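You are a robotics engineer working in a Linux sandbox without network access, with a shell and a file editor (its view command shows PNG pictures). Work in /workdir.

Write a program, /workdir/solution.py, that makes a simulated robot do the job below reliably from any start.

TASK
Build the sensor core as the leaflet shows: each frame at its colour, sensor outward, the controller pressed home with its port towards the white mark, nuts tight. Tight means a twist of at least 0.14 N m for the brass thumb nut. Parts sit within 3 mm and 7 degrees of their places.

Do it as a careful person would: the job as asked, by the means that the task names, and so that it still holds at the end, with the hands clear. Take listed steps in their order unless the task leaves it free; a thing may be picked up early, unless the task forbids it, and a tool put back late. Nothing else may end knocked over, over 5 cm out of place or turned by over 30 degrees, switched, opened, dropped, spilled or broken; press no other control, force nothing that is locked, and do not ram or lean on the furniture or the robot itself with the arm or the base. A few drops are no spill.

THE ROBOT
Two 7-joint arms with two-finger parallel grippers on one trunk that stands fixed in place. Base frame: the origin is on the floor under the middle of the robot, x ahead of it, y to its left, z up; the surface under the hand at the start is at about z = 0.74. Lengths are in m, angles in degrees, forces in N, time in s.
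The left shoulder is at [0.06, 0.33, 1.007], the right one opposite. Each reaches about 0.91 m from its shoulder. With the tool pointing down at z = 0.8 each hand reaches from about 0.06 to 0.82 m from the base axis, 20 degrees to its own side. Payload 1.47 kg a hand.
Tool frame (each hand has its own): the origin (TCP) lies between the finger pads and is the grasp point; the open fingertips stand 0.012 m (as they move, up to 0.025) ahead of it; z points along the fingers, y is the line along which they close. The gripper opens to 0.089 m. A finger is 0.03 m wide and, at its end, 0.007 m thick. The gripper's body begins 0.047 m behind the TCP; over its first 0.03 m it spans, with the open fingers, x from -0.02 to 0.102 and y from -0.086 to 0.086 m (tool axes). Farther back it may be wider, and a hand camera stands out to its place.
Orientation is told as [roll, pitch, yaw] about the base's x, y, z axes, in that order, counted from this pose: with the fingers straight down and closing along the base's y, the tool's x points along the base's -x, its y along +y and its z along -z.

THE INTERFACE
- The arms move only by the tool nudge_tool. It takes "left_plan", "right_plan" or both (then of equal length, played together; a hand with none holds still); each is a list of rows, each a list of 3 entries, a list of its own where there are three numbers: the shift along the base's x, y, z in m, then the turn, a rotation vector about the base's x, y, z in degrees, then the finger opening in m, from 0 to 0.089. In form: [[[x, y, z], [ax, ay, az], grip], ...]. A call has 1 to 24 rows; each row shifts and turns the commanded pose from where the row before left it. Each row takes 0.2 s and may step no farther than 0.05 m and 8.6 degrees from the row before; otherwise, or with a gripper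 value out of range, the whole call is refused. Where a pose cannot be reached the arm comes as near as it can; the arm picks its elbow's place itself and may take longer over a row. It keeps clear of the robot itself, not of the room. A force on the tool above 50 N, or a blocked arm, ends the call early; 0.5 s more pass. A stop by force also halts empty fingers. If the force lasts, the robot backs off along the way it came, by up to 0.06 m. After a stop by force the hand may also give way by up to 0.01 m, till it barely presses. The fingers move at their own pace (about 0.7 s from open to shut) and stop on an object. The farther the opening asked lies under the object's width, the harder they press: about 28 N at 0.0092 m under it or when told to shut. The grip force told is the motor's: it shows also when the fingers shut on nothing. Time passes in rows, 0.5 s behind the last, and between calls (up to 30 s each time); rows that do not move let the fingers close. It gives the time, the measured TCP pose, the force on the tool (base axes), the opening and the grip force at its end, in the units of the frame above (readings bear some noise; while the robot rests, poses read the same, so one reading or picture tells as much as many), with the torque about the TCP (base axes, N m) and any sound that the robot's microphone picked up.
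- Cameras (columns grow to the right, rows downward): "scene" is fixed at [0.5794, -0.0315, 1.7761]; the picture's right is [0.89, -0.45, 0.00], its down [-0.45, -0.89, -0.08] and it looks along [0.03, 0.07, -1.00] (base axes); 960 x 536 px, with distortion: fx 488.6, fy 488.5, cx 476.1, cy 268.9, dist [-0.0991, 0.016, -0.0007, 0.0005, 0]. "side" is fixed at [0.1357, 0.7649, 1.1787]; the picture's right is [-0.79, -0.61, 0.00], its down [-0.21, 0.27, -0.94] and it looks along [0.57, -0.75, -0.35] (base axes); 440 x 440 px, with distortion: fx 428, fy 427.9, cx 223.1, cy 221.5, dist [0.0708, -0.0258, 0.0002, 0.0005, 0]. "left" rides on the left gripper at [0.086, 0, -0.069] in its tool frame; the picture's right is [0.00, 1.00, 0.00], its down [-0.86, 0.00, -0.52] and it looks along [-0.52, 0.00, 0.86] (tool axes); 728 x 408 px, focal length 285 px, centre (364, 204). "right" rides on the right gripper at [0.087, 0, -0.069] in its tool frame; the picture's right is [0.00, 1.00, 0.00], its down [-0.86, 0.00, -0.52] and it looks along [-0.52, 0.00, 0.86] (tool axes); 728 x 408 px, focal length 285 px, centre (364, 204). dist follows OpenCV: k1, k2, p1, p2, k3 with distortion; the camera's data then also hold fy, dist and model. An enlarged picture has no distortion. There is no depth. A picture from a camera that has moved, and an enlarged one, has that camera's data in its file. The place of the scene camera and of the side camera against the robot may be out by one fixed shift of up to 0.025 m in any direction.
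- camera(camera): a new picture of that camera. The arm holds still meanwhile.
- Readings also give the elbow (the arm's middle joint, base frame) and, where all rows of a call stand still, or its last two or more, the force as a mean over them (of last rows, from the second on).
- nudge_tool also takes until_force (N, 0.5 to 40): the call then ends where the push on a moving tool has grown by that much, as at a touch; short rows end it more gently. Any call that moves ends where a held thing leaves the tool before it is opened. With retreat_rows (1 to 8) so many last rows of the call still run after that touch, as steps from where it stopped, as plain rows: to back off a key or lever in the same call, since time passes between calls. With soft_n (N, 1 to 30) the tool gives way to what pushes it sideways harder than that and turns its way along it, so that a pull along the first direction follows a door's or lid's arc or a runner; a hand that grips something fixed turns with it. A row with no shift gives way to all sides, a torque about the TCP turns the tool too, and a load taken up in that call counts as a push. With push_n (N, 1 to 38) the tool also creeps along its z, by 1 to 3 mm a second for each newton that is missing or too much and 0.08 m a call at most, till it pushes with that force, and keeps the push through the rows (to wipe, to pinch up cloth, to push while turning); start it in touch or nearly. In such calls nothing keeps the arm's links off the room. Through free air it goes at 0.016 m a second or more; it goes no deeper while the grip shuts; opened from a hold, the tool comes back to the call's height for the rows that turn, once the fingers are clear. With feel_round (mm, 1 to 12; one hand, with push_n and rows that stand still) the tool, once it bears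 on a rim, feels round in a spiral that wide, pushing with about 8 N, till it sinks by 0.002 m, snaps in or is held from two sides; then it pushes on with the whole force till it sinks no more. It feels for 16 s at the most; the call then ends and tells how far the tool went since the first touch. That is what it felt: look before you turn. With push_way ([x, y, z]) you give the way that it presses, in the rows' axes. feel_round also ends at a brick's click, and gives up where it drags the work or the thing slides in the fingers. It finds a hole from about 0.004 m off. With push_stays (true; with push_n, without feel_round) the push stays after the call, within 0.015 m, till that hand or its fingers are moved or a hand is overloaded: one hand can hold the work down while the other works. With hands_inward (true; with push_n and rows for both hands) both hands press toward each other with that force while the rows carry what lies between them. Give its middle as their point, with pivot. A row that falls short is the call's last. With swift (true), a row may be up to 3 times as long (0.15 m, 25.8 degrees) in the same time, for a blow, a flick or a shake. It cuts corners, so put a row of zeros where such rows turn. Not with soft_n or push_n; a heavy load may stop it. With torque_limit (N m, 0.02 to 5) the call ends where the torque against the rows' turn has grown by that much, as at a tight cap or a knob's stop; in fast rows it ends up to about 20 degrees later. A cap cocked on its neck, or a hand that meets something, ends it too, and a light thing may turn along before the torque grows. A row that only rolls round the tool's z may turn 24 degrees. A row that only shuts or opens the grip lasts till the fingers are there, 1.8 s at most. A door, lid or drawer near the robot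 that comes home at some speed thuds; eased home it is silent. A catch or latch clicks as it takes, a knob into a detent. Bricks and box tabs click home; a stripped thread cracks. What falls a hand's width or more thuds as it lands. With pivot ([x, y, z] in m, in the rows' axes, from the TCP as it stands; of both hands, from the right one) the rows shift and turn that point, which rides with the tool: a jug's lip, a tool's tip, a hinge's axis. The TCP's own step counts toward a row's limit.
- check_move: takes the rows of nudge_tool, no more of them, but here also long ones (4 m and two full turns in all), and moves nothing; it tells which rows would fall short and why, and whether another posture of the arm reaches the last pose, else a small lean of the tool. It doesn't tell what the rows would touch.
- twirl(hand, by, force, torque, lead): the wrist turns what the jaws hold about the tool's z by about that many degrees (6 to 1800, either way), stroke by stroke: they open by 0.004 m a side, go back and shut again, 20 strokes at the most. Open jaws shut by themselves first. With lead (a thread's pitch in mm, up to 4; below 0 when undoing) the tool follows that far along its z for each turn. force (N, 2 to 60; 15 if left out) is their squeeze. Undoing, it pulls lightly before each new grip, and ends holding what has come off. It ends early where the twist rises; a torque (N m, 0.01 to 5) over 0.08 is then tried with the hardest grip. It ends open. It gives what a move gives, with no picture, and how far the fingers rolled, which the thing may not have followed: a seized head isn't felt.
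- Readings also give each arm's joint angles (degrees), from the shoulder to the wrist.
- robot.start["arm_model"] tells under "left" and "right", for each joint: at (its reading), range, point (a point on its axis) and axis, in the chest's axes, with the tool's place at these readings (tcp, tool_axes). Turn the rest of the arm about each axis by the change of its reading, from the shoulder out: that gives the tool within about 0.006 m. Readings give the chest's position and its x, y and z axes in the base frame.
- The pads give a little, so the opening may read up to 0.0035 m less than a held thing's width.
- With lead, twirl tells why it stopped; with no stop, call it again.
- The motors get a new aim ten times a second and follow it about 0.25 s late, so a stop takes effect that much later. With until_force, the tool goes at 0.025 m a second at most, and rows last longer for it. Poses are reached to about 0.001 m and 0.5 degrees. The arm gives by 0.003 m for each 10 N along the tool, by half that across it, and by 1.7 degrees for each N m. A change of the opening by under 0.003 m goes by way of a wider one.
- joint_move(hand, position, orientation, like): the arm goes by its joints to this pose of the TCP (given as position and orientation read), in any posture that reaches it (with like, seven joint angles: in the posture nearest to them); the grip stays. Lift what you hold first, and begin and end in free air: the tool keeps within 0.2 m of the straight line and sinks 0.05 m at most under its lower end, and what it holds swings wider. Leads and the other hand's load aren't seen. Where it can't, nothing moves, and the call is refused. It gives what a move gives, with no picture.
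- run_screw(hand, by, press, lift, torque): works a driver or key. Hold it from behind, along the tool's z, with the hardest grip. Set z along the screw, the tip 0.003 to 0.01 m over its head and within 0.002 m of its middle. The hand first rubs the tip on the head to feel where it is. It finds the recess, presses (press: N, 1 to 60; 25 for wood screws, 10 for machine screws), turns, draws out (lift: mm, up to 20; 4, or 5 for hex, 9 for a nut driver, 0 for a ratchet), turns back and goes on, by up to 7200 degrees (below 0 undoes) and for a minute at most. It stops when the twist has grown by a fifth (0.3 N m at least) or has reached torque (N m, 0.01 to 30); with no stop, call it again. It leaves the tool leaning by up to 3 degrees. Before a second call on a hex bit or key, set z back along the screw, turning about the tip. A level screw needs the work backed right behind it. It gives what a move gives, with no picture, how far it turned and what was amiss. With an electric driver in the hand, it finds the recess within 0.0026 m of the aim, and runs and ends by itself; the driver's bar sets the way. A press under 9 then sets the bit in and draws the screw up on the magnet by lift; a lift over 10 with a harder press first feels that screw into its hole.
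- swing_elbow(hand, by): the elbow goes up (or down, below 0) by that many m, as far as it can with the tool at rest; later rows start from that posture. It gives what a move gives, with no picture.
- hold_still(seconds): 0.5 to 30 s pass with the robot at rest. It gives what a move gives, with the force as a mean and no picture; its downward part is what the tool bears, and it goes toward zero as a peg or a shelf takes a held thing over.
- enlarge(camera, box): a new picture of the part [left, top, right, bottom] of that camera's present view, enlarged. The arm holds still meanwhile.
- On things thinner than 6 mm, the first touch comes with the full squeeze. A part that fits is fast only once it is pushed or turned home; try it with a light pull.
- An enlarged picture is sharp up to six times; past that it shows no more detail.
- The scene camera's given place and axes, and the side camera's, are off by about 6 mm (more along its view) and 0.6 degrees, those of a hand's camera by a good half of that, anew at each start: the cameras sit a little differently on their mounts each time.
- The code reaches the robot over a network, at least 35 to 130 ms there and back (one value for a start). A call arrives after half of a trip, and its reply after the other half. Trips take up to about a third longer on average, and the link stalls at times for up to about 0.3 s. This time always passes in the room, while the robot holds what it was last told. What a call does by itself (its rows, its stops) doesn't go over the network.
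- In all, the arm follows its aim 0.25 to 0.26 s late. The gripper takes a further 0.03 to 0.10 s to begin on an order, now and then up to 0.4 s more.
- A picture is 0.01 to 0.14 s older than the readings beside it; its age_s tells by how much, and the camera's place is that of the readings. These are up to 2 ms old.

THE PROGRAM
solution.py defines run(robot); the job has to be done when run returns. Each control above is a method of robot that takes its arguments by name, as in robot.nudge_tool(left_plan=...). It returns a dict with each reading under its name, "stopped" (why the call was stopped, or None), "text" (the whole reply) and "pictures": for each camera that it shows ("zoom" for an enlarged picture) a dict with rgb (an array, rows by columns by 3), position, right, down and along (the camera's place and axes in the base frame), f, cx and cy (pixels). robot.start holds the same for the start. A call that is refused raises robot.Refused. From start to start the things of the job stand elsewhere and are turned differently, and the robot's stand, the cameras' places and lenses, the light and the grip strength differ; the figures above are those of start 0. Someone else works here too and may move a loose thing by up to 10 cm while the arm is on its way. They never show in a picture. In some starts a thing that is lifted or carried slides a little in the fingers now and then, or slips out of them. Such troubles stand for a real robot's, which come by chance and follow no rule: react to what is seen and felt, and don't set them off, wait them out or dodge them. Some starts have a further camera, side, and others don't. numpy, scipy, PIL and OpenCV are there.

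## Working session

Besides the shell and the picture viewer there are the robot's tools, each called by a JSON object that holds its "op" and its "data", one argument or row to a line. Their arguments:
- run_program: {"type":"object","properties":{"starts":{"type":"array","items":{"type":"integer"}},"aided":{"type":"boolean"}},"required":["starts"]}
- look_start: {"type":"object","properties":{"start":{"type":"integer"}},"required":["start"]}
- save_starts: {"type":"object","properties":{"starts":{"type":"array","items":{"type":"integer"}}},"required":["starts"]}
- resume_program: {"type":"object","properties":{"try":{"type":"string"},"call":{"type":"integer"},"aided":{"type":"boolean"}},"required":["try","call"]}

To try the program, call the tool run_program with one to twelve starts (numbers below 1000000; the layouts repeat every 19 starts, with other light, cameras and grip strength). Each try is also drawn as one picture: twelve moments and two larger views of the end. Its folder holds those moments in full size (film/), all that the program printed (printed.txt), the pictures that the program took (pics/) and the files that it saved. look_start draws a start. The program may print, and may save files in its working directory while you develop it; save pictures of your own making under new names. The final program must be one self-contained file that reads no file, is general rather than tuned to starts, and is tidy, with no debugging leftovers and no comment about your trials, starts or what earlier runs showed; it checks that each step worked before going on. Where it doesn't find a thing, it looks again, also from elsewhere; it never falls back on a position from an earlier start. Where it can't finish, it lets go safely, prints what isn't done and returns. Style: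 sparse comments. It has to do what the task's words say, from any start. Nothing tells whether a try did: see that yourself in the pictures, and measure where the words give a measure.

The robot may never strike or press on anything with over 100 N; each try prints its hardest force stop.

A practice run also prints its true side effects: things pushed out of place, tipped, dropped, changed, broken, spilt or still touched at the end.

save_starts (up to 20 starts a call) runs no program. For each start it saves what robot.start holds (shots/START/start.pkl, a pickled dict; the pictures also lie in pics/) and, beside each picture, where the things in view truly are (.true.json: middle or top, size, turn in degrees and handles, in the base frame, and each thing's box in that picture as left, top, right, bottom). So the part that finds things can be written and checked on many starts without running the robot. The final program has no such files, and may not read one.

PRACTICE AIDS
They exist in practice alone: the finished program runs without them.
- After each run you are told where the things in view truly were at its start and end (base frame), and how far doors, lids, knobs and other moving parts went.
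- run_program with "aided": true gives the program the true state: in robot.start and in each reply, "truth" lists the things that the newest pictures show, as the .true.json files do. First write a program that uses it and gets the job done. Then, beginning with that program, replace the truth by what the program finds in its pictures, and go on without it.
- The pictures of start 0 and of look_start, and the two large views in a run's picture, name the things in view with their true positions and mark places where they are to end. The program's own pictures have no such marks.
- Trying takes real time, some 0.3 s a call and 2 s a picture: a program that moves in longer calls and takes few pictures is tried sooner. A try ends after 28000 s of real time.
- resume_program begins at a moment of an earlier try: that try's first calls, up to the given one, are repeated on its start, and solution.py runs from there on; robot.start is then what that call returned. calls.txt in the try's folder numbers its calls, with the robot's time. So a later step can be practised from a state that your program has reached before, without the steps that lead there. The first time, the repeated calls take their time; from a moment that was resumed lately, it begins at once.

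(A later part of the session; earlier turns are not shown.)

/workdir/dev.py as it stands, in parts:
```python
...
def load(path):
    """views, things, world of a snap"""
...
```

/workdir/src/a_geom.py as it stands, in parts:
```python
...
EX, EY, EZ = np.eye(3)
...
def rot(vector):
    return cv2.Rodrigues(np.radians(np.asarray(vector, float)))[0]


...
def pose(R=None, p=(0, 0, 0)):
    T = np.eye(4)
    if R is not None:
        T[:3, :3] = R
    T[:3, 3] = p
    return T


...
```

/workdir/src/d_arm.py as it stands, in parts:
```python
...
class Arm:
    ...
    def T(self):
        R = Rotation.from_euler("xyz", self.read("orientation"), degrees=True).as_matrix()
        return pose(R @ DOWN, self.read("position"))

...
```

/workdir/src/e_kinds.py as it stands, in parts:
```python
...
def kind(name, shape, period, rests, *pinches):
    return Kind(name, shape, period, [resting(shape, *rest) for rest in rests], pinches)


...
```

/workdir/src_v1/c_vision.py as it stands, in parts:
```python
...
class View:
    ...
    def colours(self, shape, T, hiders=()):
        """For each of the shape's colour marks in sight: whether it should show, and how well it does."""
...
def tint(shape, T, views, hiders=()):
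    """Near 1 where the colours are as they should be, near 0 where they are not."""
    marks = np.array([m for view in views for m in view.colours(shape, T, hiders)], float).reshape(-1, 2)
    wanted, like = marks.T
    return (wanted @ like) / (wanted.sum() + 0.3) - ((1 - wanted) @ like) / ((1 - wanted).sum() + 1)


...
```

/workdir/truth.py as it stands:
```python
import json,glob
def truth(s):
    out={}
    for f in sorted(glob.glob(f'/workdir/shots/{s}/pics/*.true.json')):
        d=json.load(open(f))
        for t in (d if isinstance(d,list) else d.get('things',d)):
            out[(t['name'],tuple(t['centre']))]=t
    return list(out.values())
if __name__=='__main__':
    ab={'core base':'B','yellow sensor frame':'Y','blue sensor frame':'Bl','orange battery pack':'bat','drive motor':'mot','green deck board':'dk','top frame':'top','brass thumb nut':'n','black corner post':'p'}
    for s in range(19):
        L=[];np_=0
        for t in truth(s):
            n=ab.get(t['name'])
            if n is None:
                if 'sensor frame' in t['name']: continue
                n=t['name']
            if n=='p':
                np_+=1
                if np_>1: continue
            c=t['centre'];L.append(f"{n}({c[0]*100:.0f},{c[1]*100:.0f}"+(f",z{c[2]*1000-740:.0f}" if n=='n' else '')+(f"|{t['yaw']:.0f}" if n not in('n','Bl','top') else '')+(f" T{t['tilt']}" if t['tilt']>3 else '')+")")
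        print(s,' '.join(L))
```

View /workdir/v/a.jpg

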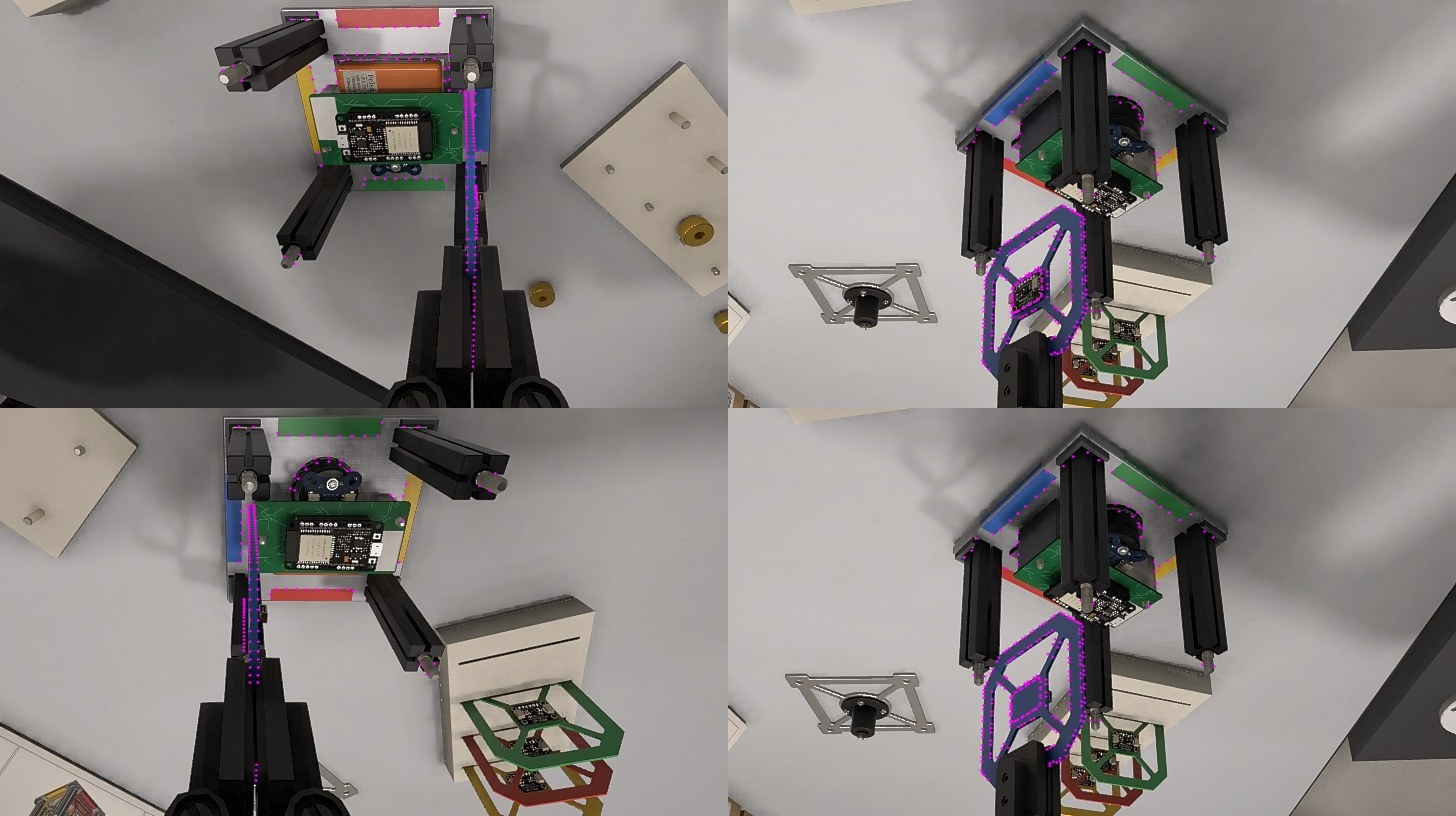

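View /workdir/v/b.jpg

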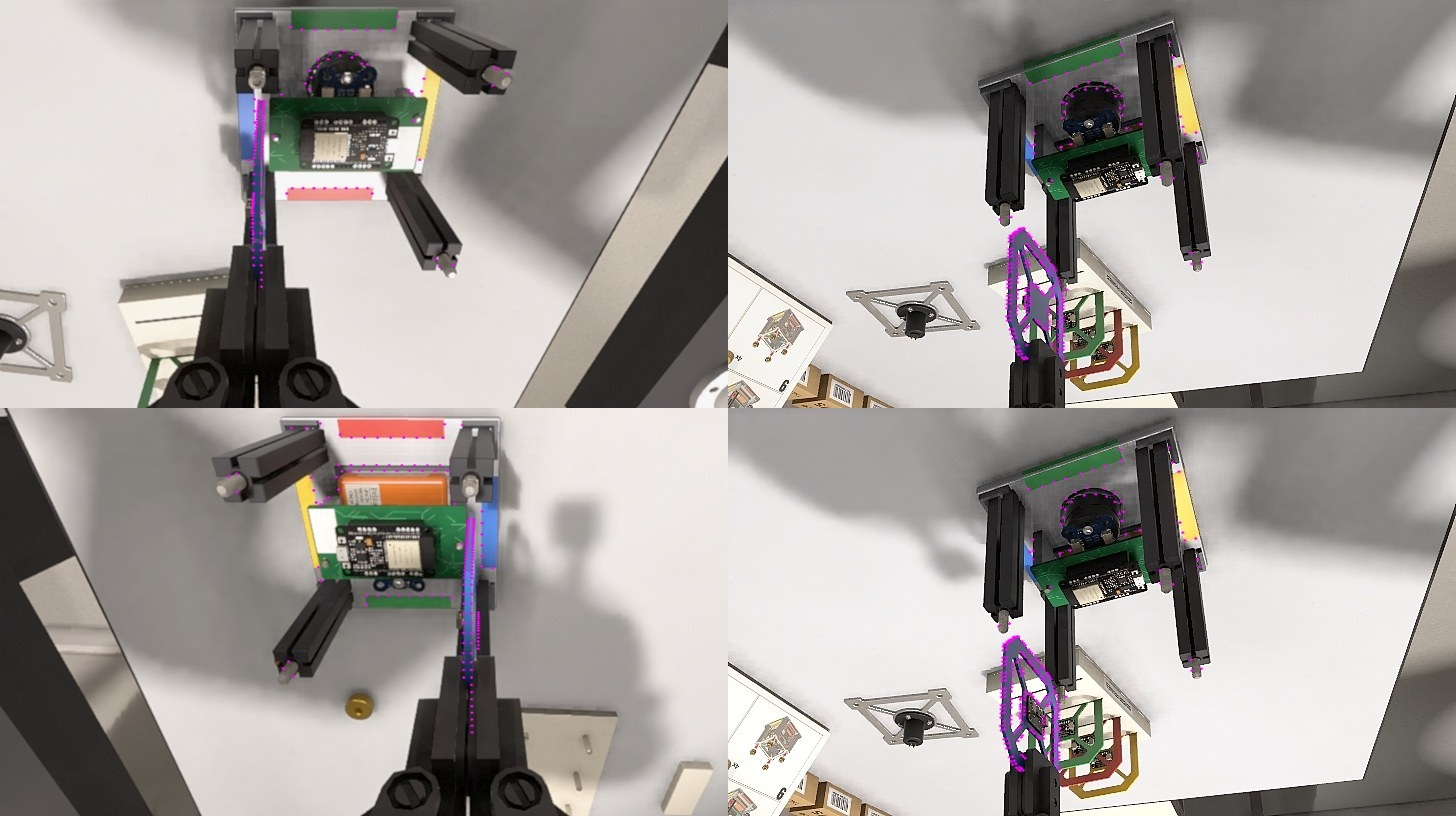

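```bash
cd /workdir && cat > t18.py <<'E'
from dev import *
from dev import _f
for run,names in (('018_start8',('k062_held','k063_held')),('018_start0',('k058_held','k059_held','k060_held','k063_held','k064_held'))):
  for n in names:
    views,things,world=load(f'runs/{run}/{n}.pkl')
    t=things[0];hid=[w.body for w in world if w.seated]
    print(run,n,t.kind.name)
    for P in (t.T,t.T@pose(rot(EY*180))):
        print('  ',round(tint(t.kind.shape,P,views,hid),2),[[(int(a),round(float(b),2)) for a,b in v.colours(t.kind.shape,P,hid)] for v in views])
E
python3 t18.py
```

```text
018_start8 k062_held blue frame
   0.38 [[(1, 0.45), (1, 1.0), (1, 1.0), (1, 0.0), (1, 0.06), (1, 0.37), (1, 0.16), (1, 0.37), (1, 0.26), (1, 0.19), (1, 0.78), (1, 0.73), (0, 0.84), (0, 1.0)], [(1, 1.0), (1, 1.0), (1, 1.0), (1, 1.0), (1, 1.0), (1, 1.0), (1, 1.0), (0, 0.0), (0, 0.0), (0, 0.0), (0, 0.0)]]
   0.53 [[(1, 0.16), (1, 0.37), (1, 0.06), (1, 0.26), (1, 0.0), (1, 1.0), (1, 1.0), (1, 0.45), (0, 0.0), (0, 0.0), (0, 0.0)], [(1, 1.0), (1, 1.0), (1, 1.0), (1, 1.0), (1, 1.0), (1, 1.0), (1, 1.0), (1, 0.0), (1, 0.0), (1, 0.0), (1, 0.0)]]
018_start8 k063_held blue frame
   0.03 [[(1, 0.13), (1, 0.03), (1, 0.0), (1, 0.0), (1, 0.24), (1, 0.14), (1, 0.07), (0, 0.0), (0, 0.0), (0, 0.0)], [(1, 1.0), (1, 1.0), (1, 1.0), (1, 1.0), (1, 1.0), (1, 1.0), (1, 1.0), (0, 1.0), (0, 1.0), (0, 1.0), (0, 1.0)]]
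   0.66 [[(1, 0.07), (1, 0.14), (1, 0.24), (1, 0.0), (1, 0.03), (1, 0.13), (1, 0.84), (1, 0.0), (1, 0.64), (1, 1.0), (1, 1.0), (0, 0.0), (0, 0.04)], [(1, 1.0), (1, 1.0), (1, 1.0), (1, 1.0), (1, 1.0), (1, 1.0), (1, 1.0), (1, 1.0), (1, 1.0), (1, 1.0), (1, 1.0)]]
018_start0 k058_held blue frame
   0.17 [[(1, 1.0), (1, 1.0), (1, 0.23), (1, 0.0), (1, 0.21), (1, 0.0), (1, 0.0), (1, 0.87), (1, 0.91), (1, 0.64), (0, 1.0)], [(1, 1.0), (1, 1.0), (1, 1.0), (1, 1.0), (1, 1.0), (1, 0.86), (1, 1.0), (1, 0.53), (1, 0.63), (1, 0.62), (1, 0.7)]]
   0.39 [[(1, 0.0), (1, 0.21), (1, 0.0), (1, 0.0), (1, 0.23), (1, 1.0), (1, 1.0), (0, 0.0), (0, 0.0)], [(1, 1.0), (1, 1.0), (1, 1.0), (1, 1.0), (1, 1.0), (1, 1.0), (1, 0.86), (0, 0.39), (0, 0.51), (0, 0.68), (0, 0.26)]]
018_start0 k059_held blue frame
   0.7 [[(1, 0.62), (1, 1.0), (1, 0.86), (1, 1.0), (1, 0.94), (1, 1.0), (1, 0.53), (0, 0.0), (0, 0.0)], [(1, 1.0), (1, 1.0), (1, 1.0), (1, 1.0), (1, 1.0), (1, 0.89), (1, 1.0), (1, 0.0), (1, 0.0), (1, 0.0), (1, 0.0)]]
   0.72 [[(1, 0.53), (1, 1.0), (1, 0.94), (1, 0.86), (1, 1.0), (1, 0.62), (1, 1.0), (1, 0.94), (1, 1.0), (1, 0.64), (0, 1.0)], [(1, 1.0), (1, 1.0), (1, 1.0), (1, 1.0), (1, 1.0), (1, 1.0), (1, 0.89), (0, 0.0), (0, 0.0), (0, 0.0), (0, 0.0)]]
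018_start0 k060_held blue frame
   0.7 [[(1, 0.88), (1, 1.0), (1, 0.73), (1, 1.0), (1, 0.58), (1, 0.99), (0, 0.0), (0, 0.0)], [(1, 1.0), (1, 1.0), (1, 1.0), (1, 1.0), (1, 1.0), (1, 0.9), (1, 1.0), (1, 0.0), (1, 0.0), (1, 0.0), (1, 0.0)]]
   0.6 [[(1, 0.99), (1, 0.58), (1, 0.73), (1, 1.0), (1, 0.88), (1, 1.0), (1, 0.65), (1, 0.49), (1, 0.15), (1, 0.0), (1, 0.57), (0, 1.0)], [(1, 1.0), (1, 1.0), (1, 1.0), (1, 1.0), (1, 1.0), (1, 1.0), (1, 0.9), (0, 0.0), (0, 0.0), (0, 0.0), (0, 0.0)]]
018_start0 k063_held blue frame
   0.54 [[(1, 0.81), (1, 1.0), (1, 1.0), (1, 1.0), (1, 1.0), (1, 0.9), (0, 0.31), (0, 0.27)], [(1, 1.0), (1, 1.0), (1, 1.0), (1, 1.0), (1, 1.0), (1, 1.0), (1, 1.0), (1, 0.0), (1, 0.0), (1, 0.0), (1, 0.0)]]
   0.75 [[(1, 0.9), (1, 1.0), (1, 1.0), (1, 1.0), (1, 0.81), (1, 1.0), (1, 1.0), (1, 1.0), (1, 1.0), (1, 0.0), (1, 1.0), (0, 1.0)], [(1, 1.0), (1, 1.0), (1, 1.0), (1, 1.0), (1, 1.0), (1, 1.0), (1, 1.0), (0, 0.0), (0, 0.0), (0, 0.0), (0, 0.0)]]
018_start0 k064_held blue frame
   0.12 [[(1, 0.13), (1, 1.0), (1, 0.16), (1, 0.49), (1, 0.0), (1, 0.0), (1, 0.5), (1, 0.0), (1, 0.21), (1, 0.49), (0, 0.99)], [(1, 1.0), (1, 1.0), (1, 1.0), (1, 1.0), (1, 1.0), (1, 1.0), (1, 1.0), (1, 0.8), (1, 0.72), (1, 0.76), (1, 0.78)]]
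   0.33 [[(1, 0.0), (1, 0.49), (1, 0.16), (1, 0.0), (1, 1.0), (1, 0.13), (0, 0.0), (0, 0.0), (0, 0.0)], [(1, 1.0), (1, 1.0), (1, 1.0), (1, 1.0), (1, 1.0), (1, 1.0), (1, 1.0), (0, 0.62), (0, 0.68), (0, 0.76), (0, 0.56)]]
```

```bash
cd /workdir && f(){ awk -v a=$2 -v b=$3 '$1>=a && $1<=b' runs/018_start$1/log.txt | cut -c1-${4:-200} | awk 'BEGIN{n=0} /feel|slide/{n++; if(n%8!=1) next} {print}'; }; grep -h " frames " runs/018_start{1,16,14}/log.txt | cut -c1-420; echo; f 1 900 1030 | grep -v "slide\|feel" | head -40; echo; f 14 700 760 | head -20
```

```text
52 #36 frames [<blue frame (478.0,97.0,785.4|-153.2 t89.7) s0.60> <green frame (458.4,136.8,786.5|-153.2 t89.9) s0.60> <red frame (439.0,176.1,787.4|-152.3 t88.6) s0.60> <yellow frame (419.2,214.8,787.4|-153.3 t89.5) s0.60>] [[0.00 0.00 0.19 0.00] [0.00 0.43 0.00 0.00] [0.00 -0.00 0.00 0.45] [0.72 0.00 0.00 0.00]]
54 #37 frames [<blue frame (532.1,92.7,787.0|-147.8 t90.9) s0.60> <green frame (509.9,131.5,786.8|-148.1 t89.5) s0.60> <red frame (487.1,170.9,784.5|-148.5 t89.6) s0.60> <yellow frame (463.8,209.1,784.1|-147.9 t89.1) s0.60>] [[0.00 0.00 -0.16 0.00] [0.00 0.38 0.00 0.00] [-0.04 0.00 0.00 0.23] [0.51 0.00 0.00 0.00]]
50 #35 frames [<yellow frame (595.3,419.6,786.2|148.2 t88.8) s0.60> <red frame (571.8,382.0,786.2|147.8 t88.3) s0.60> <green frame (548.1,344.5,786.4|147.8 t88.5) s0.60> <blue frame (525.5,307.7,783.5|148.6 t90.2) s0.60>] [[0.58 0.00 0.00 0.06] [0.00 0.00 0.00 0.54] [0.00 0.35 0.00 0.00] [0.00 0.00 0.41 0.00]]

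952 #675 noticed <green frame (541.4,-27.7,785.8|115.7 t90.0) s0.41>
960 #676 posture [52.1 3.8 -2.4 115.2 -27.6 56.6 -92.8] [43.0 3.9 6.9 115.0 -28.0 56.9 -92.6]
961 #678   snap k064_wide
989 #688 TROUBLE the green frame is nowhere to be seen
996 #695 noticed <green frame (459.9,138.1,785.8|24.4 t90.0) s0.65>
1005 #698   snap k066_wide
1014 #701 located <green frame (461.4,135.6,785.5|24.0 t89.3) s0.66> from [<green frame (467.1,138.9,785.8|-156.3 t90.0) s0.56> <green frame (465.6,138.1,785.8|-156.3 t90.0) s0.54> <green frame (451.5
1014 #701   snap k067_close
1014 #701   off [-95.9 154.5 -4.0] 121 180
1014 #701 grasp left 6 0 w2 (461.4,135.6,837.8|-156.0 t180.0)
1020 #705 before pick 0.667 [0.38 -0.70 -0.00]
1020 #705   snap k068_pick
1024 #708 at grasp [0.00 -0.00 0.00] [-0.04 0.09 -0.19] [-0.60 -0.20 0.30]
1025 #709 gripped 1.8 [-0.10 -0.40 0.10]
1027 #710 lifted 1.8 [0.00 0.00 0.00]

706 #489 core 0.55 (479.0,130.1,740.0|50.6) [-0.09 -0.14 0.00]
706 #489 confirm 0.62 (545.8,136.5,747.1|140.9 t0.5)
706 #489   snap k050_confirm
706 #489   off [0.32 -0.25 -0.64] 0.47 0.267
706 #489 [real 905 cpu 47] ==== step blue frame
715 #493   snap k051_wide
718 #496 located <blue frame (526.5,309.2,784.0|-32.7 t91.3) s0.74> from [<blue frame (526.7,309.4,783.5|-34.1 t90.2) s0.76>] was <blue frame (525.5,307.7,783.5|148.6 t90.2) s0.60>
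718 #496   snap k052_close
718 #496   off [77.4 215.4 -5.5] 6.75 -0.0234
718 #496 grasp left 0 0 w2 (525.9,308.2,836.3|-32.7 t178.7)
723 #500 before pick 0.229 [-0.07 -0.10 0.00]
723 #500   snap k053_pick
723 #500 TROUBLE the blue frame is no longer where it was
726 #503   snap k054_wide
730 #506 located <blue frame (526.4,308.8,784.8|-32.4 t91.2) s0.73> from [<blue frame (526.9,309.5,784.0|-32.4 t91.3) s0.79>] was <blue frame (526.5,309.2,784.0|-32.7 t91.3) s0.74>
730 #506   snap k055_close
730 #506   off [77.4 215.0 -4.7] 7.09 -0.13
730 #506 grasp left 0 0 w2 (525.9,307.8,837.1|-32.4 t178.8)
734 #510 before pick 0.319 [-0.52 -0.76 -0.00]
734 #510   snap k056_pick
```

```bash
cd /workdir && f(){ awk -v a=$2 -v b=$3 '$1>=a && $1<=b' runs/018_start$1/log.txt | cut -c1-${4:-200} | awk 'BEGIN{n=0} /feel|slide/{n++; if(n%8!=1) next} {print}'; }; f 16 900 1100 | grep -v "slide\|feel" | head -50
```

```text
905 #622 noticed <red frame (513.1,-161.7,785.8|44.7 t90.0) s0.40>
914 #625   snap k065_wide
924 #628 located <red frame (470.9,-123.0,783.7|133.9 t89.9) s0.00> from [<red frame (478.3,-121.6,785.8|-50.7 t90.0) s0.30>] was <red frame (513.1,-161.7,785.8|44.7 t90.0) s0.40>
924 #628   snap k066_close
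988 #652 TROUBLE the red frame is nowhere to be seen
996 #659 noticed <red frame (477.4,179.0,785.8|33.6 t90.0) s0.60>
1005 #662   snap k068_wide
1009 #665 located <red frame (480.0,173.2,785.9|30.7 t91.2) s0.50> from [<red frame (473.9,168.9,785.8|-149.4 t90.0) s0.59>] was <red frame (477.4,179.0,785.8|33.6 t90.0) s0.60>
1009 #665   snap k069_close
1009 #665   off [-50.8 293.7 -3.6] 12.1 0.265
1009 #665 grasp right 10 0 w2 (480.4,172.2,838.2|30.8 t178.8)
1020 #670 before pick 0.681 [-0.07 0.16 -0.00]
1020 #670   snap k070_pick
1026 #674 at grasp [-0.00 -0.00 0.00] [0.03 -0.10 -0.03] [-0.40 0.10 -0.20]
1027 #675 gripped 1.7 [0.10 1.2 -0.10]
1029 #676 lifted 1.7 [0.10 0.20 0.20]
1045 #685 core 0.6 (498.4,-86.0,740.0|43.0) [-0.19 0.24 -0.00]
1045 #685 in hand 0.76 [2.0 -0.13 -0.42] [0.32 0.28 0.11]
1045 #685   snap k071_held
1068 #708 core 0.53 (498.2,-86.3,740.0|42.9) [-0.26 -0.36 -0.00]
1068 #708 confirm 0.69 (530.3,-120.1,789.9|42.8 t90.6)
1068 #708   snap k072_confirm
1068 #708   off [0.19 0.65 0.37] 0.641 0.0585
1068 #708 [real 1451 cpu 130] ==== step yellow frame
1078 #712   snap k073_wide
1081 #715 located <yellow frame (457.9,213.2,785.1|-149.1 t89.2) s0.69> from [<yellow frame (457.2,210.8,784.1|-148.4 t89.1) s0.64>] was <yellow frame (463.8,209.1,784.1|-147.9 t89.1) s0.60>
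1081 #715   snap k074_close
1081 #715   off [-75.8 267.7 -4.4] 78 -1.52e-05
1081 #715 grasp left 6 0 w2 (457.9,213.2,837.4|30.9 t180.0)
1087 #719 before pick 0.333 [0.15 -0.20 -0.00]
1087 #719   snap k075_pick
1092 #722 at grasp [-0.00 -0.00 0.00] [-0.09 -0.05 0.10] [-0.80 0.30 -0.40]
1093 #723 gripped 1.9 [-0.40 -0.50 0.20]
1094 #724 lifted 1.9 [0.00 -0.50 -0.20]
```

```bash
cd /workdir && f(){ awk -v a=$2 -v b=$3 '$1>=a && $1<=b' runs/018_start$1/log.txt | cut -c1-${4:-300} | awk 'BEGIN{n=0} /feel|slide/{n++; if(n%8!=1) next} {print}'; }; f 1 820 899 | grep -v "slide\|feel" | head -20; echo; f 16 830 904 | grep -v "slide\|feel" | head -20;  echo; f 16 1094 1300 | grep -v "slide\|feel" | head -30
```

```text
830 #613   snap k059_wide
838 #616 located <green frame (504.5,156.9,786.1|-154.1 t90.2) s0.20> from [<green frame (490.1,149.9,785.8|29.2 t90.0) s0.55> <green frame (462.1,135.0,785.8|-154.9 t90.0) s0.46> <green frame (502.9,156.8,785.8|25.1 t90.0) s0.34>] was <green frame (458.4,136.8,786.5|-153.2 t89.9) s0.60>
838 #616   snap k060_close
841 #623 noticed <green frame (514.1,-71.3,785.8|-35.4 t90.0) s0.44>
850 #627   snap k062_wide
860 #630 located <green frame (542.7,-43.6,786.0|-16.2 t89.1) s0.00> from [<green frame (535.8,-43.2,785.8|164.1 t90.0) s0.32>] was <green frame (514.1,-71.3,785.8|-35.4 t90.0) s0.44>
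860 #630   snap k063_close

843 #595 noticed <red frame (507.2,188.3,785.8|-152.2 t90.0) s0.63>
849 #598   snap k063_wide
861 #605 noticed <red frame (526.6,-130.8,785.8|40.9 t90.0) s0.48>
867 #608   snap k064_wide

1094 #724 lifted 1.9 [0.00 -0.50 -0.20]
1110 #733 core 0.6 (498.2,-86.3,740.0|42.9) [0.01 0.02 0.00]
1110 #733 in hand 0.71 [0.74 -0.11 -1.7] [-0.02 0.26 0.13]
1110 #733   snap k076_held
1110 #733 TROUBLE the yellow frame cannot be laid down
1114 #734 lifted 1.9 [0.30 0.40 -0.60]
1115 #735 TROUBLE the yellow frame cannot be laid down
1116 #736 lifted 1.9 [0.40 0.20 0.40]
1116 #736 TROUBLE the yellow frame cannot be laid down
1118 #737 lifted 1.9 [0.60 0.10 -0.90]
1118 #737 TROUBLE the yellow frame cannot be laid down
1120 #738 lifted 1.9 [0.10 1.4 -0.40]
1122 #740 TROUBLE the yellow frame cannot be laid down
1123 #741 lifted 1.9 [0.50 0.00 -0.60]
1126 #743 TROUBLE the yellow frame cannot be laid down
1127 #744 lifted 1.9 [-1.00 0.00 -0.30]
1130 #746 TROUBLE the yellow frame cannot be laid down
1131 #747 lifted 1.9 [-0.50 0.40 -0.40]
1133 #749 TROUBLE the yellow frame cannot be laid down
1136 #750 lifted 1.9 [-0.10 -0.50 0.10]
1136 #750 TROUBLE the yellow frame cannot be laid down
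1137 #751 lifted 1.9 [-0.10 1.1 0.20]
1138 #752 lifted 1.9 [0.50 -0.40 -0.10]
```

```bash
cd /workdir && python3 - <<'E'
import cv2,numpy as np
a=cv2.imread('runs/018_start1/k059_wide.jpg');b=cv2.imread('runs/018_start16/k063_wide.jpg');c=cv2.imread('runs/018_start16/k076_held.jpg')
cv2.imwrite('v/a.jpg',np.vstack([np.hstack([a,b]),c]))
E
ls runs/018_start16 | grep -E "k06[0-4]"; grep -n "k06[0-2]" -A1 runs/018_start16/log.txt | cut -c1-250
```

```text
k060_wide.jpg
k060_wide.pkl
k061_close.jpg
k061_close.pkl
k062_overview.pkl
k063_wide.jpg
k063_wide.pkl
k064_wide.jpg
k064_wide.pkl
353:813 #575   snap k060_wide
354-820 #578 located <red frame (490.3,180.6,784.7|31.2 t89.5) s0.40> from [<red frame (495.4,183.8,785.8|-148.7 t90.0) s0.55> <red frame (511.5,193.8,785.8|-148.3 t90.0) s0.53> <red frame (527.4,204.7,785.8|32.1 t90.0) s0.36>] was <red frame (487.1,
355:820 #578   snap k061_close
356-843 #595 noticed <red frame (507.2,188.3,785.8|-152.2 t90.0) s0.63>
```

View /workdir/v/a.jpg

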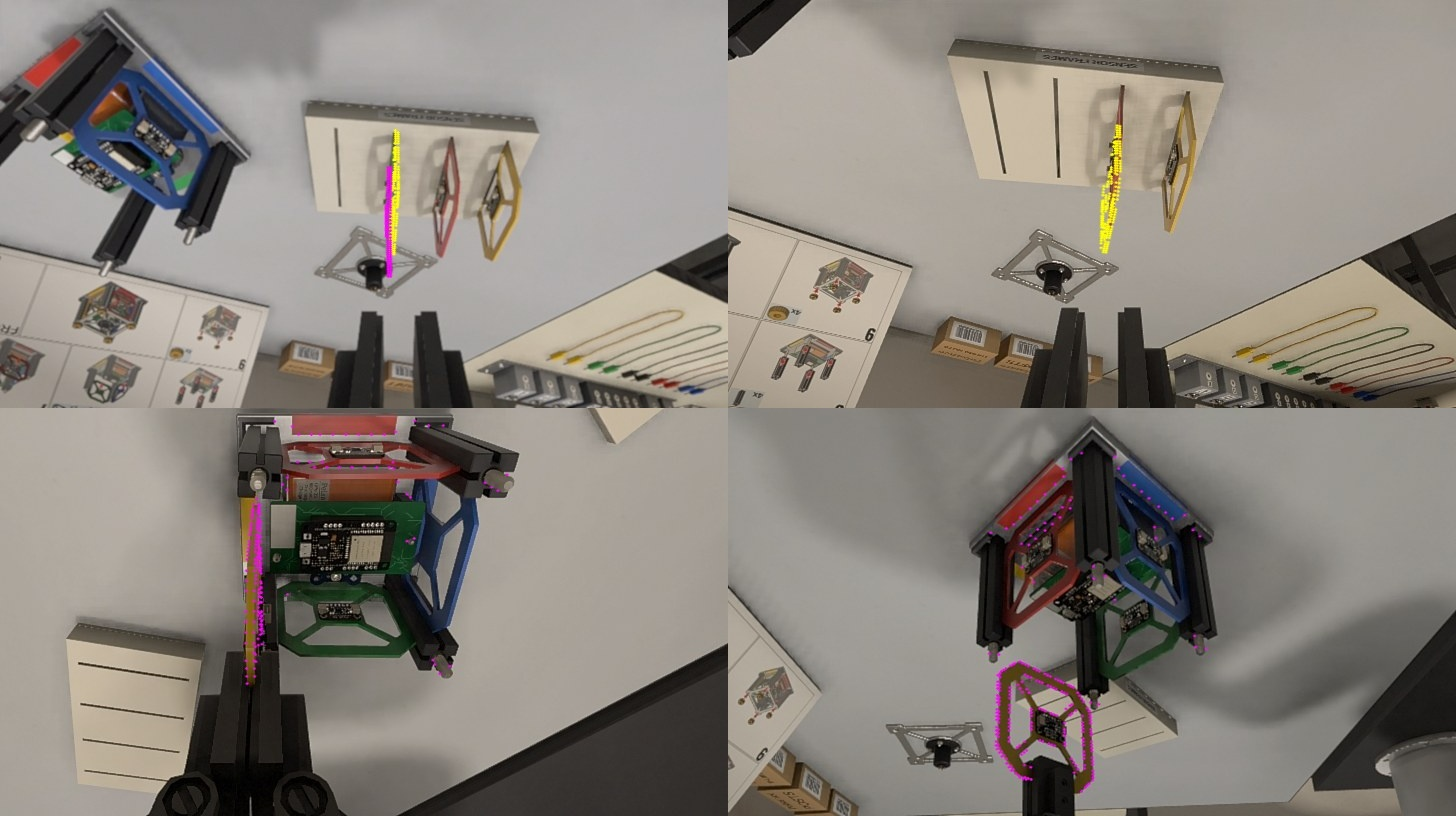

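```bash
cd /workdir && grep -H -E "slipped out|left the|thud" runs/01[4-8]_start*/log.txt | sed 's/runs\///; s/\/log.txt//' | cut -c1-170 | head -40; ls runs | tr '\n' ' ' | cut -c1-900
```

```text
017_start3:1474 #1035 SOUND heard: thud [stopped text time chest position chest axes heard fingers rolled strokes pictures]
017_start3:heard: thud
018_start0:644 #420 SOUND heard: thud [stopped text time chest position chest axes heard stopped (right hand) pictures]
018_start0:644 #420 SOUND stopped (right hand): the held thing left the tool; the commanded pose is now the measured one [stopped text time chest position chest axes hear
018_start0:646 #420 short [-0.17 -0.52 -6.4] [0.20 0.01 0.19] [42.6 47.1 0.70 50.5 -0.80 82.7 -49.5] 130 0.627 stopped (right hand): the held thing left the tool; the com
018_start0:646 #420 TROUBLE the post slipped out of the fingers
018_start0:1747 #1162 SOUND stopped in row 6 (right hand): the held thing left the tool; the commanded pose is now the measured one [stopped text time chest position ches
018_start0:1749 #1162 stop right stopped in row 6 (right hand): the held thing left the tool; the commanded pose is now the measured one [0.30 -0.50 0.60]
018_start0:1754 #1164 TROUBLE the nut slipped out of the fingers
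018_start1:686 #506 SOUND heard: thud [stopped text time chest position chest axes heard stopped (right hand) pictures]
018_start1:686 #506 SOUND stopped (right hand): the held thing left the tool; the commanded pose is now the measured one [stopped text time chest position chest axes hear
018_start1:688 #506 short [-0.26 -0.58 -5.4] [-0.16 0.12 -0.25] [21.6 11.0 1.7 105.8 -0.40 63.1 -31.5] 148 0.486 stopped (right hand): the held thing left the tool; the c
018_start1:688 #506 TROUBLE the post slipped out of the fingers
018_start12:2000 #881 SOUND stopped (left hand): the held thing left the tool; the commanded pose is now the measured one [stopped text time chest position chest axes sto
018_start12:2002 #881 short [-0.79 0.91 -27.1] [-0.08 0.06 25.0] [23.0 16.5 0.60 104.1 -0.40 59.5 -28.8] 176 0.486 stopped (left hand): the held thing left the tool; the 
018_start12:2002 #881 TROUBLE the nut slipped out of the fingers
018_start8:1792 #1158 SOUND stopped in row 6 (right hand): the held thing left the tool; the commanded pose is now the measured one [stopped text time chest position ches
018_start8:1795 #1158 stop right stopped in row 6 (right hand): the held thing left the tool; the commanded pose is now the measured one [0.30 0.30 0.50]
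018_start8:1795 #1159 SOUND stopped (right hand): the held thing left the tool; the commanded pose is now the measured one [stopped text time chest position chest axes st
018_start8:1796 #1159 short [-66.7 282.5 -20.3] [0.10 -0.11 -173.7] [8.8 0.90 -0.50 125.6 -0.30 53.6 148.7] 176 0.459 stopped (right hand): the held thing left the tool; 
018_start8:1796 #1159 TROUBLE the nut slipped out of the fingers
018_start9:1700 #987 SOUND stopped (left hand): the held thing left the tool; the commanded pose is now the measured one [stopped text time chest position chest axes stop
018_start9:1701 #987 short [-0.02 -0.09 -25.6] [0.17 0.62 21.1] [28.5 6.1 2.2 118.5 -0.30 54.7 -33.8] 167 0.432 stopped (left hand): the held thing left the tool; the com
018_start9:1701 #987 TROUBLE the nut slipped out of the fingers
002_start0 003_start0 004_start0 005_start3 006_start3 007_start3 008_start7 009_start7 010_start1 010_start2 010_start4 011_start3 011_start7 012_start3 012_start5 012_start7 012_start9 013_start7 014_start3 014_start5 014_start8 014_start9 015_start3 015_start8 015_start9 016_start8 017_start3 017_start8 017_start9 018_start0 018_start1 018_start12 018_start14 018_start15 018_start16 018_start2 018_start4 018_start6 018_start7 018_start8 018_start9 
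```

```bash
cd /workdir && for s in 0 1 2 4 6 7 8 9 12 14 15 16; do echo "== $s: $(grep TROUBLE runs/018_start$s/log.txt | sed -E 's/^([0-9]+) #[0-9]+ TROUBLE the /\1 /' | cut -c1-44 | awk '{k=$0; sub(/^[0-9]+ /,"",k); if(k!=p) printf "%s; ", $0; p=k}')"; done
```

```text
== 0: 646 post slipped out of the fingers; 891 blue frame does not go in; 1754 nut slipped out of the fingers; 
== 1: 223 battery does not go in; 688 post slipped out of the fingers; 989 green frame is nowhere to be seen; 1913 nut is not tight; 
== 2: 1746 nut is not tight; 2235 nut missed its rod; 2704 nut is not tight; 2763 nut missed its rod; 
== 4: 1220 fingers did not close on the nut; 
== 6: 
== 7: 1272 nut is not tight; 
== 8: 180 battery does not go in; 547 controller is not in its place; 981 blue frame keeps shifting in the fingers; 1016 blue frame keeps shifting in the finger; 1796 nut slipped out of the fingers; 
== 9: 215 battery does not go in; 1669 nut is not tight; 1701 nut slipped out of the fingers; 1748 nut is no longer where it was; 1803 base is no longer where it was; 1821 right hand did not get there; 
== 12: 1549 nut is not tight; 2002 nut slipped out of the fingers; 2047 nut cannot be gripped where it lies; 
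== 14: 723 blue frame is no longer where it was; 
== 15: 1257 nut is not tight; 
== 16: 988 red frame is nowhere to be seen; 1110 yellow frame cannot be laid down; 
```

```bash
cd /workdir && f(){ awk -v a=$2 -v b=$3 '$1>=a && $1<=b' runs/$1/log.txt | grep -v snap | cut -c1-${4:-190} | awk 'BEGIN{n=0} /feel|slide/{n++; if(n%12!=1) next} {print}'; }; f 018_start0 625 700; echo; f 018_start0 1735 1830 | head -24; echo; f 018_start1 668 720 | head -14;  echo; f 018_start8 1778 1850 | grep -v SOUND | head -22; grep -h -B6 -A3 "slipped" runs/01[0-5]*/log.txt | grep -v snap | cut -c1-150 | head -30
```

```text
628 #408 located <post (660.9,-198.3,748.0|-0.0 t0.1) s0.88> from [<post (661.0,-198.4,748.0|0.0) s0.84>] was <post (660.9,-198.8,748.0|-0.6) s0.60>
628 #408   off [106.4 -327.2 0.32] 0 -2.91
628 #408 grasp right 15 0 w17.8 (661.0,-198.3,833.0|-0.0 t180.0)
633 #412 before pick 0.882 [0.13 0.13 0.00]
639 #416 at grasp [0.00 -0.00 0.00] [-0.10 -0.20 -0.19] [0.60 -0.40 -1.00]
640 #417 gripped 18.1 [0.20 0.70 -0.20]
642 #418 lifted 18.1 [-1.3 -0.40 0.50]
644 #420 SOUND heard: thud [stopped text time chest position chest axes heard stopped (right hand) pictures]
644 #420 SOUND stopped (right hand): the held thing left the tool; the commanded pose is now the measured one [stopped text time chest position chest axes heard stopped (right hand) pictures
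646 #420 short [-0.17 -0.52 -6.4] [0.20 0.01 0.19] [42.6 47.1 0.70 50.5 -0.80 82.7 -49.5] 130 0.627 stopped (right hand): the held thing left the tool; the commanded pose is now the measured
646 #420 TROUBLE the post slipped out of the fingers
662 #430 located <post (598.4,57.9,748.3|76.3 t0.6) s0.57> from [<post (597.7,58.0,748.0|76.1) s0.64> <post (506.0,45.3,748.0|83.2) s0.43>] was <post (554.8,129.1,868.4|92.7 t0.2) s0.88>
662 #430   off [43.4 -70.9 0.60] 1.1e-05 -16.6
662 #430 grasp left 9 0 w17.8 (598.0,58.0,833.3|-13.7 t180.0)
667 #434 before pick 0.306 [0.76 0.58 0.00]
674 #438 at grasp [-0.00 -0.00 -0.00] [0.02 0.10 0.10] [0.90 -0.80 0.90]
675 #439 gripped 18.6 [-0.70 -0.20 0.00]
677 #440 lifted 18.6 [-0.10 -0.10 -0.70]
692 #449 core 0.69 (510.4,79.5,740.0|-177.2) [0.34 -0.02 0.00]
692 #449 in hand 0.64 [5.1 -0.43 7.8] [-0.56 -0.39 -0.79]
698 #456 core 0.69 (510.4,79.7,740.0|-177.2) [0.02 0.20 0.00]
698 #456 in hand 0.66 [0.29 -0.00 -0.34] [-0.05 -0.30 -0.29]

1744 #1159 at grasp [0.00 0.00 0.00] [0.18 -0.13 0.01] [0.50 -0.80 0.90]
1745 #1160 gripped 21.8 [0.50 0.00 0.00]
1747 #1161 lifted 21.8 [-0.60 -0.90 -1.3]
1747 #1162 SOUND stopped in row 6 (right hand): the held thing left the tool; the commanded pose is now the measured one [stopped text time chest position chest axes stopped in row 6 (right 
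1749 #1162 stop right stopped in row 6 (right hand): the held thing left the tool; the commanded pose is now the measured one [0.30 -0.50 0.60]
1754 #1164 TROUBLE the nut slipped out of the fingers
1773 #1173 located <nut (447.6,92.7,747.6|97.9 t91.6) s0.40> from [<nut (447.7,91.7,750.9|98.3 t90.0) s0.41> <nut (451.9,55.8,750.9|94.8 t90.0) s0.34> <nut (456.4,55.6,745.9|92.3 t48.0) s0.3
1785 #1181 located <nut (469.3,-78.6,740.6|0.4 t0.7) s0.92> from [<nut (469.4,-78.8,740.0|1.6) s0.89> <nut (469.4,-78.8,740.0|-0.2) s0.89> <nut (465.9,-77.2,748.0|1.3) s0.86>] was <nut (469.
1785 #1181   off [-93.2 -117.5 -94.1] 1.56e-05 0.256
1785 #1181 grasp right 7 0 w22 (469.2,-78.6,769.6|150.4 t180.0)
1792 #1185 before pick 0.809 [0.07 -0.00 0.00]
1801 #1189 at grasp [0.00 0.00 0.00] [0.12 -0.19 -0.07] [1.00 0.20 -0.30]
1802 #1190 gripped 21.6 [-0.50 -0.20 -0.50]
1804 #1191 lifted 21.6 [0.40 0.40 -0.10]
1818 #1199 core 0.63 (510.5,80.4,740.0|-173.8) [-0.25 -0.30 -0.00]
1818 #1199 in hand 0.68 [-0.86 0.02 -0.17] [0.10 0.30 -0.00]
1822 #1202   feel -1.3 [-0.31 -0.44] [-0.28 -0.03 0.20] [0.00 0.00 0.00]
1825 #1205   nut 3.3 [0.49 0.16] [-0.28 -0.03 0.20] [-0.50 0.50 0.10]
1826 #1206   nut 3.1 [0.49 0.26] [-0.28 -0.03 0.20] [-0.20 0.40 -0.60]
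1827 #1207   nut 4.8 [0.23 -0.07] [-0.22 0.05 0.20] [-0.30 -0.20 -0.80]
1828 #1208   nut 4.8 [0.20 -0.11] [-0.14 -0.02 0.20] [-1.00 -1.3 0.10]
1828 #1209   nut 4.8 [0.20 -0.11] [-0.14 -0.02 0.20] [-1.3 -2.9 2.0]
1829 #1210   nut 4.8 [0.20 -0.06] [-0.23 0.19 0.20] [-0.20 -0.50 3.5]
1830 #1211   nut 4.8 [0.20 -0.06] [-0.23 0.19 0.20] [-0.70 -1.8 4.3]

672 #495 located <post (440.1,-309.6,748.2|-7.8) s0.91> from [<post (440.1,-309.6,748.0|-7.8) s0.87>] was <post (439.9,-309.6,748.0|-7.6) s0.60>
672 #495   off [-101.6 -185.2 0.45] 0 27.5
672 #495 grasp right 3 0 w17.8 (440.1,-309.5,833.2|82.2 t180.0)
676 #499 before pick 0.93 [-0.13 -0.17 0.00]
682 #502 at grasp [-0.00 -0.00 -0.00] [0.11 0.09 -0.16] [-0.80 -0.80 -0.40]
683 #503 gripped 17.9 [0.40 0.60 0.00]
684 #504 lifted 17.9 [-0.40 -0.10 -0.10]
686 #506 SOUND heard: thud [stopped text time chest position chest axes heard stopped (right hand) pictures]
686 #506 SOUND stopped (right hand): the held thing left the tool; the commanded pose is now the measured one [stopped text time chest position chest axes heard stopped (right hand) pictures
688 #506 short [-0.26 -0.58 -5.4] [-0.16 0.12 -0.25] [21.6 11.0 1.7 105.8 -0.40 63.1 -31.5] 148 0.486 stopped (right hand): the held thing left the tool; the commanded pose is now the measur
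688 #506 TROUBLE the post slipped out of the fingers
694 #510 posture [27.7 5.0 -0.03 86.3 -3.5 86.6 -120.3] [19.3 5.3 9.1 86.0 -4.5 86.9 -119.6]
699 #515 located <post (507.5,-219.8,741.5|68.8 t0.3) s0.75> from [<post (506.2,-216.7,748.0|71.5) s0.79>] was <post (542.1,-123.6,867.4|-35.1 t0.2) s0.91>
699 #515   off [-34.3 -95.2 -6.2] 1.71e-06 14.1

1781 #1152 before pick 0.801 [-0.02 -0.02 0.00]
1789 #1155 at grasp [-0.00 0.00 0.00] [0.20 -0.09 -0.19] [0.30 0.90 0.00]
1791 #1156 gripped 21.4 [0.20 -0.90 0.00]
1792 #1157 lifted 21.4 [0.70 1.4 -0.90]
1795 #1158 stop right stopped in row 6 (right hand): the held thing left the tool; the commanded pose is now the measured one [0.30 0.30 0.50]
1796 #1159 posture [42.2 11.9 -0.01 111.8 0.01 56.1 -3.9] [8.8 0.90 -0.50 125.6 -0.30 53.6 148.7]
1796 #1159 short [-66.7 282.5 -20.3] [0.10 -0.11 -173.7] [8.8 0.90 -0.50 125.6 -0.30 53.6 148.7] 176 0.459 stopped (right hand): the held thing left the tool; the commanded pose is now the m
1796 #1159 TROUBLE the nut slipped out of the fingers
1809 #1165 posture [10.3 3.2 -0.22 116.7 -2.7 63.2 -36.5] [-3.9 3.6 14.3 116.4 -3.5 63.6 -35.9]
1810 #1167 located <nut (511.2,-266.8,741.1|0.0 t1.9) s0.88> from [<nut (511.0,-267.4,740.0|0.1) s0.87> <nut (509.4,-265.5,748.0|-0.0) s0.87> <nut (515.6,-269.6,745.9|-118.8 t48.0) s0.76>] w
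1810 #1167   off [68.5 -284.2 -93.6] 0.000376 -0.0982
1810 #1167 grasp right 2 0 w22 (511.0,-266.7,770.1|60.0 t180.0)
1814 #1169 posture [8.0 1.4 -0.01 125.7 -0.00 52.9 -52.0] [-5.4 1.5 13.5 125.5 -0.60 53.2 -51.4]
1815 #1171 before pick 0.822 [-0.10 0.57 -0.00]
1823 #1174 at grasp [0.00 0.00 -0.00] [0.21 -0.24 0.11] [-0.30 0.30 -0.60]
1824 #1175 gripped 21.7 [-0.10 0.10 0.00]
1826 #1176 lifted 21.7 [-0.10 0.50 -0.10]
1838 #1184 core 0.62 (441.4,84.3,740.0|136.1) [0.13 0.32 0.00]
1838 #1184 in hand 0.65 [-0.35 0.11 0.95] [-0.07 0.61 0.01]
1843 #1187   feel -1.8 [-0.15 0.61] [0.29 -0.14 -0.07] [0.00 0.00 0.00]
1846 #1190   nut 2.1 [-0.35 0.11] [0.29 -0.14 -0.07] [-0.30 -2.0 0.50]
1846 #1191   nut 2.9 [-0.28 -0.02] [0.36 -0.21 0.03] [0.90 -1.8 -0.20]
```

```bash
cd /workdir && grep -h " twirl " runs/018_start*/log.txt | sed -E 's/^[0-9]+ #[0-9]+ twirl \([^)]*\) [0-9.e+-]+ //' | sed -E 's/^[0-9.e+-]+ //' | cut -c1-260 | sort | uniq -c | sort -rn | head -20; echo; grep -h " twirl " runs/018_start{1,7}/log.txt | cut -c1-150 | head -30
```

```text
    100 None
     37 the twist at the wrist rose to the torque asked for
      4 it turns too hard, or the strokes slip, at about 0.21 N m
      1 the jaws are shut, and hold nothing
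      1 it turns too hard, or the strokes slip, at about 0.19 N m
      1 it turns too hard, or the strokes slip, at about 0.17 N m

1369 #923 twirl (596.1,-47.1,868.2|-140.5 t179.7) 348 900 None
1426 #924 twirl (596.1,-46.2,866.7|-141.1 t179.1) 349 900 None
1478 #925 twirl (596.7,-46.8,866.2|-32.7 t178.6) 241 380 the twist at the wrist rose to the torque asked for
1588 #967 twirl (521.6,8.8,869.1|-136.3 t179.6) -7.42 900 None
1653 #968 twirl (521.1,8.9,867.9|43.8 t179.4) 173 900 None
1696 #969 twirl (521.7,9.2,866.9|-62.8 t178.8) 279 481 the twist at the wrist rose to the torque asked for
1816 #1011 twirl (466.1,-66.5,868.9|38.4 t179.0) 175 900 None
1873 #1012 twirl (465.4,-66.7,866.6|38.5 t178.8) 174 900 None
1910 #1013 twirl (465.1,-67.4,865.2|-16.1 t178.7) 229 395 it turns too hard, or the strokes slip, at about 0.21 N m
1977 #1037 twirl (464.4,-67.6,864.0|21.2 t179.8) 192 293 the twist at the wrist rose to the torque asked for
2125 #1103 twirl (540.5,-123.1,868.3|-141.0 t179.5) 344 900 None
2183 #1104 twirl (539.8,-123.2,867.1|-141.3 t179.6) 345 900 None
2234 #1105 twirl (539.7,-123.2,866.6|59.2 t179.5) 144 388 the twist at the wrist rose to the torque asked for
1166 #777 twirl (618.3,-47.4,868.3|-136.5 t179.4) 343 900 None
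1224 #778 twirl (618.3,-47.2,866.5|-137.0 t178.7) 344 900 None
1268 #779 twirl (618.1,-47.6,867.0|-8.1 t178.6) 215 399 it turns too hard, or the strokes slip, at about 0.21 N m
1372 #800 twirl (619.7,-47.6,863.2|3.0 t179.7) 204 900 None
1385 #801 twirl (619.2,-47.5,863.2|-24.8 t179.6) 232 28 the twist at the wrist rose to the torque asked for
1506 #854 twirl (622.1,46.8,868.5|-136.5 t179.2) -9.67 900 None
1563 #855 twirl (622.3,48.0,866.6|-137.1 t179.2) -8.99 900 None
1633 #856 twirl (622.3,47.9,865.8|-33.2 t179.3) 247 575 the twist at the wrist rose to the torque asked for
1751 #904 twirl (529.0,51.8,867.0|-137.0 t179.1) -3.85 900 None
1816 #905 twirl (529.0,52.1,864.0|42.5 t179.0) 177 900 None
1878 #906 twirl (528.9,52.1,862.5|-44.3 t179.2) 263 626 None
1946 #907 twirl (528.2,51.9,860.0|158.4 t179.6) 60.8 503 the twist at the wrist rose to the torque asked for
2057 #952 twirl (524.3,-42.4,868.3|-130.5 t179.6) 342 900 None
2114 #953 twirl (523.4,-42.4,866.2|-131.0 t179.0) 343 900 None
2160 #954 twirl (524.1,-43.2,865.1|-27.2 t179.4) 239 395 the twist at the wrist rose to the torque asked for
```

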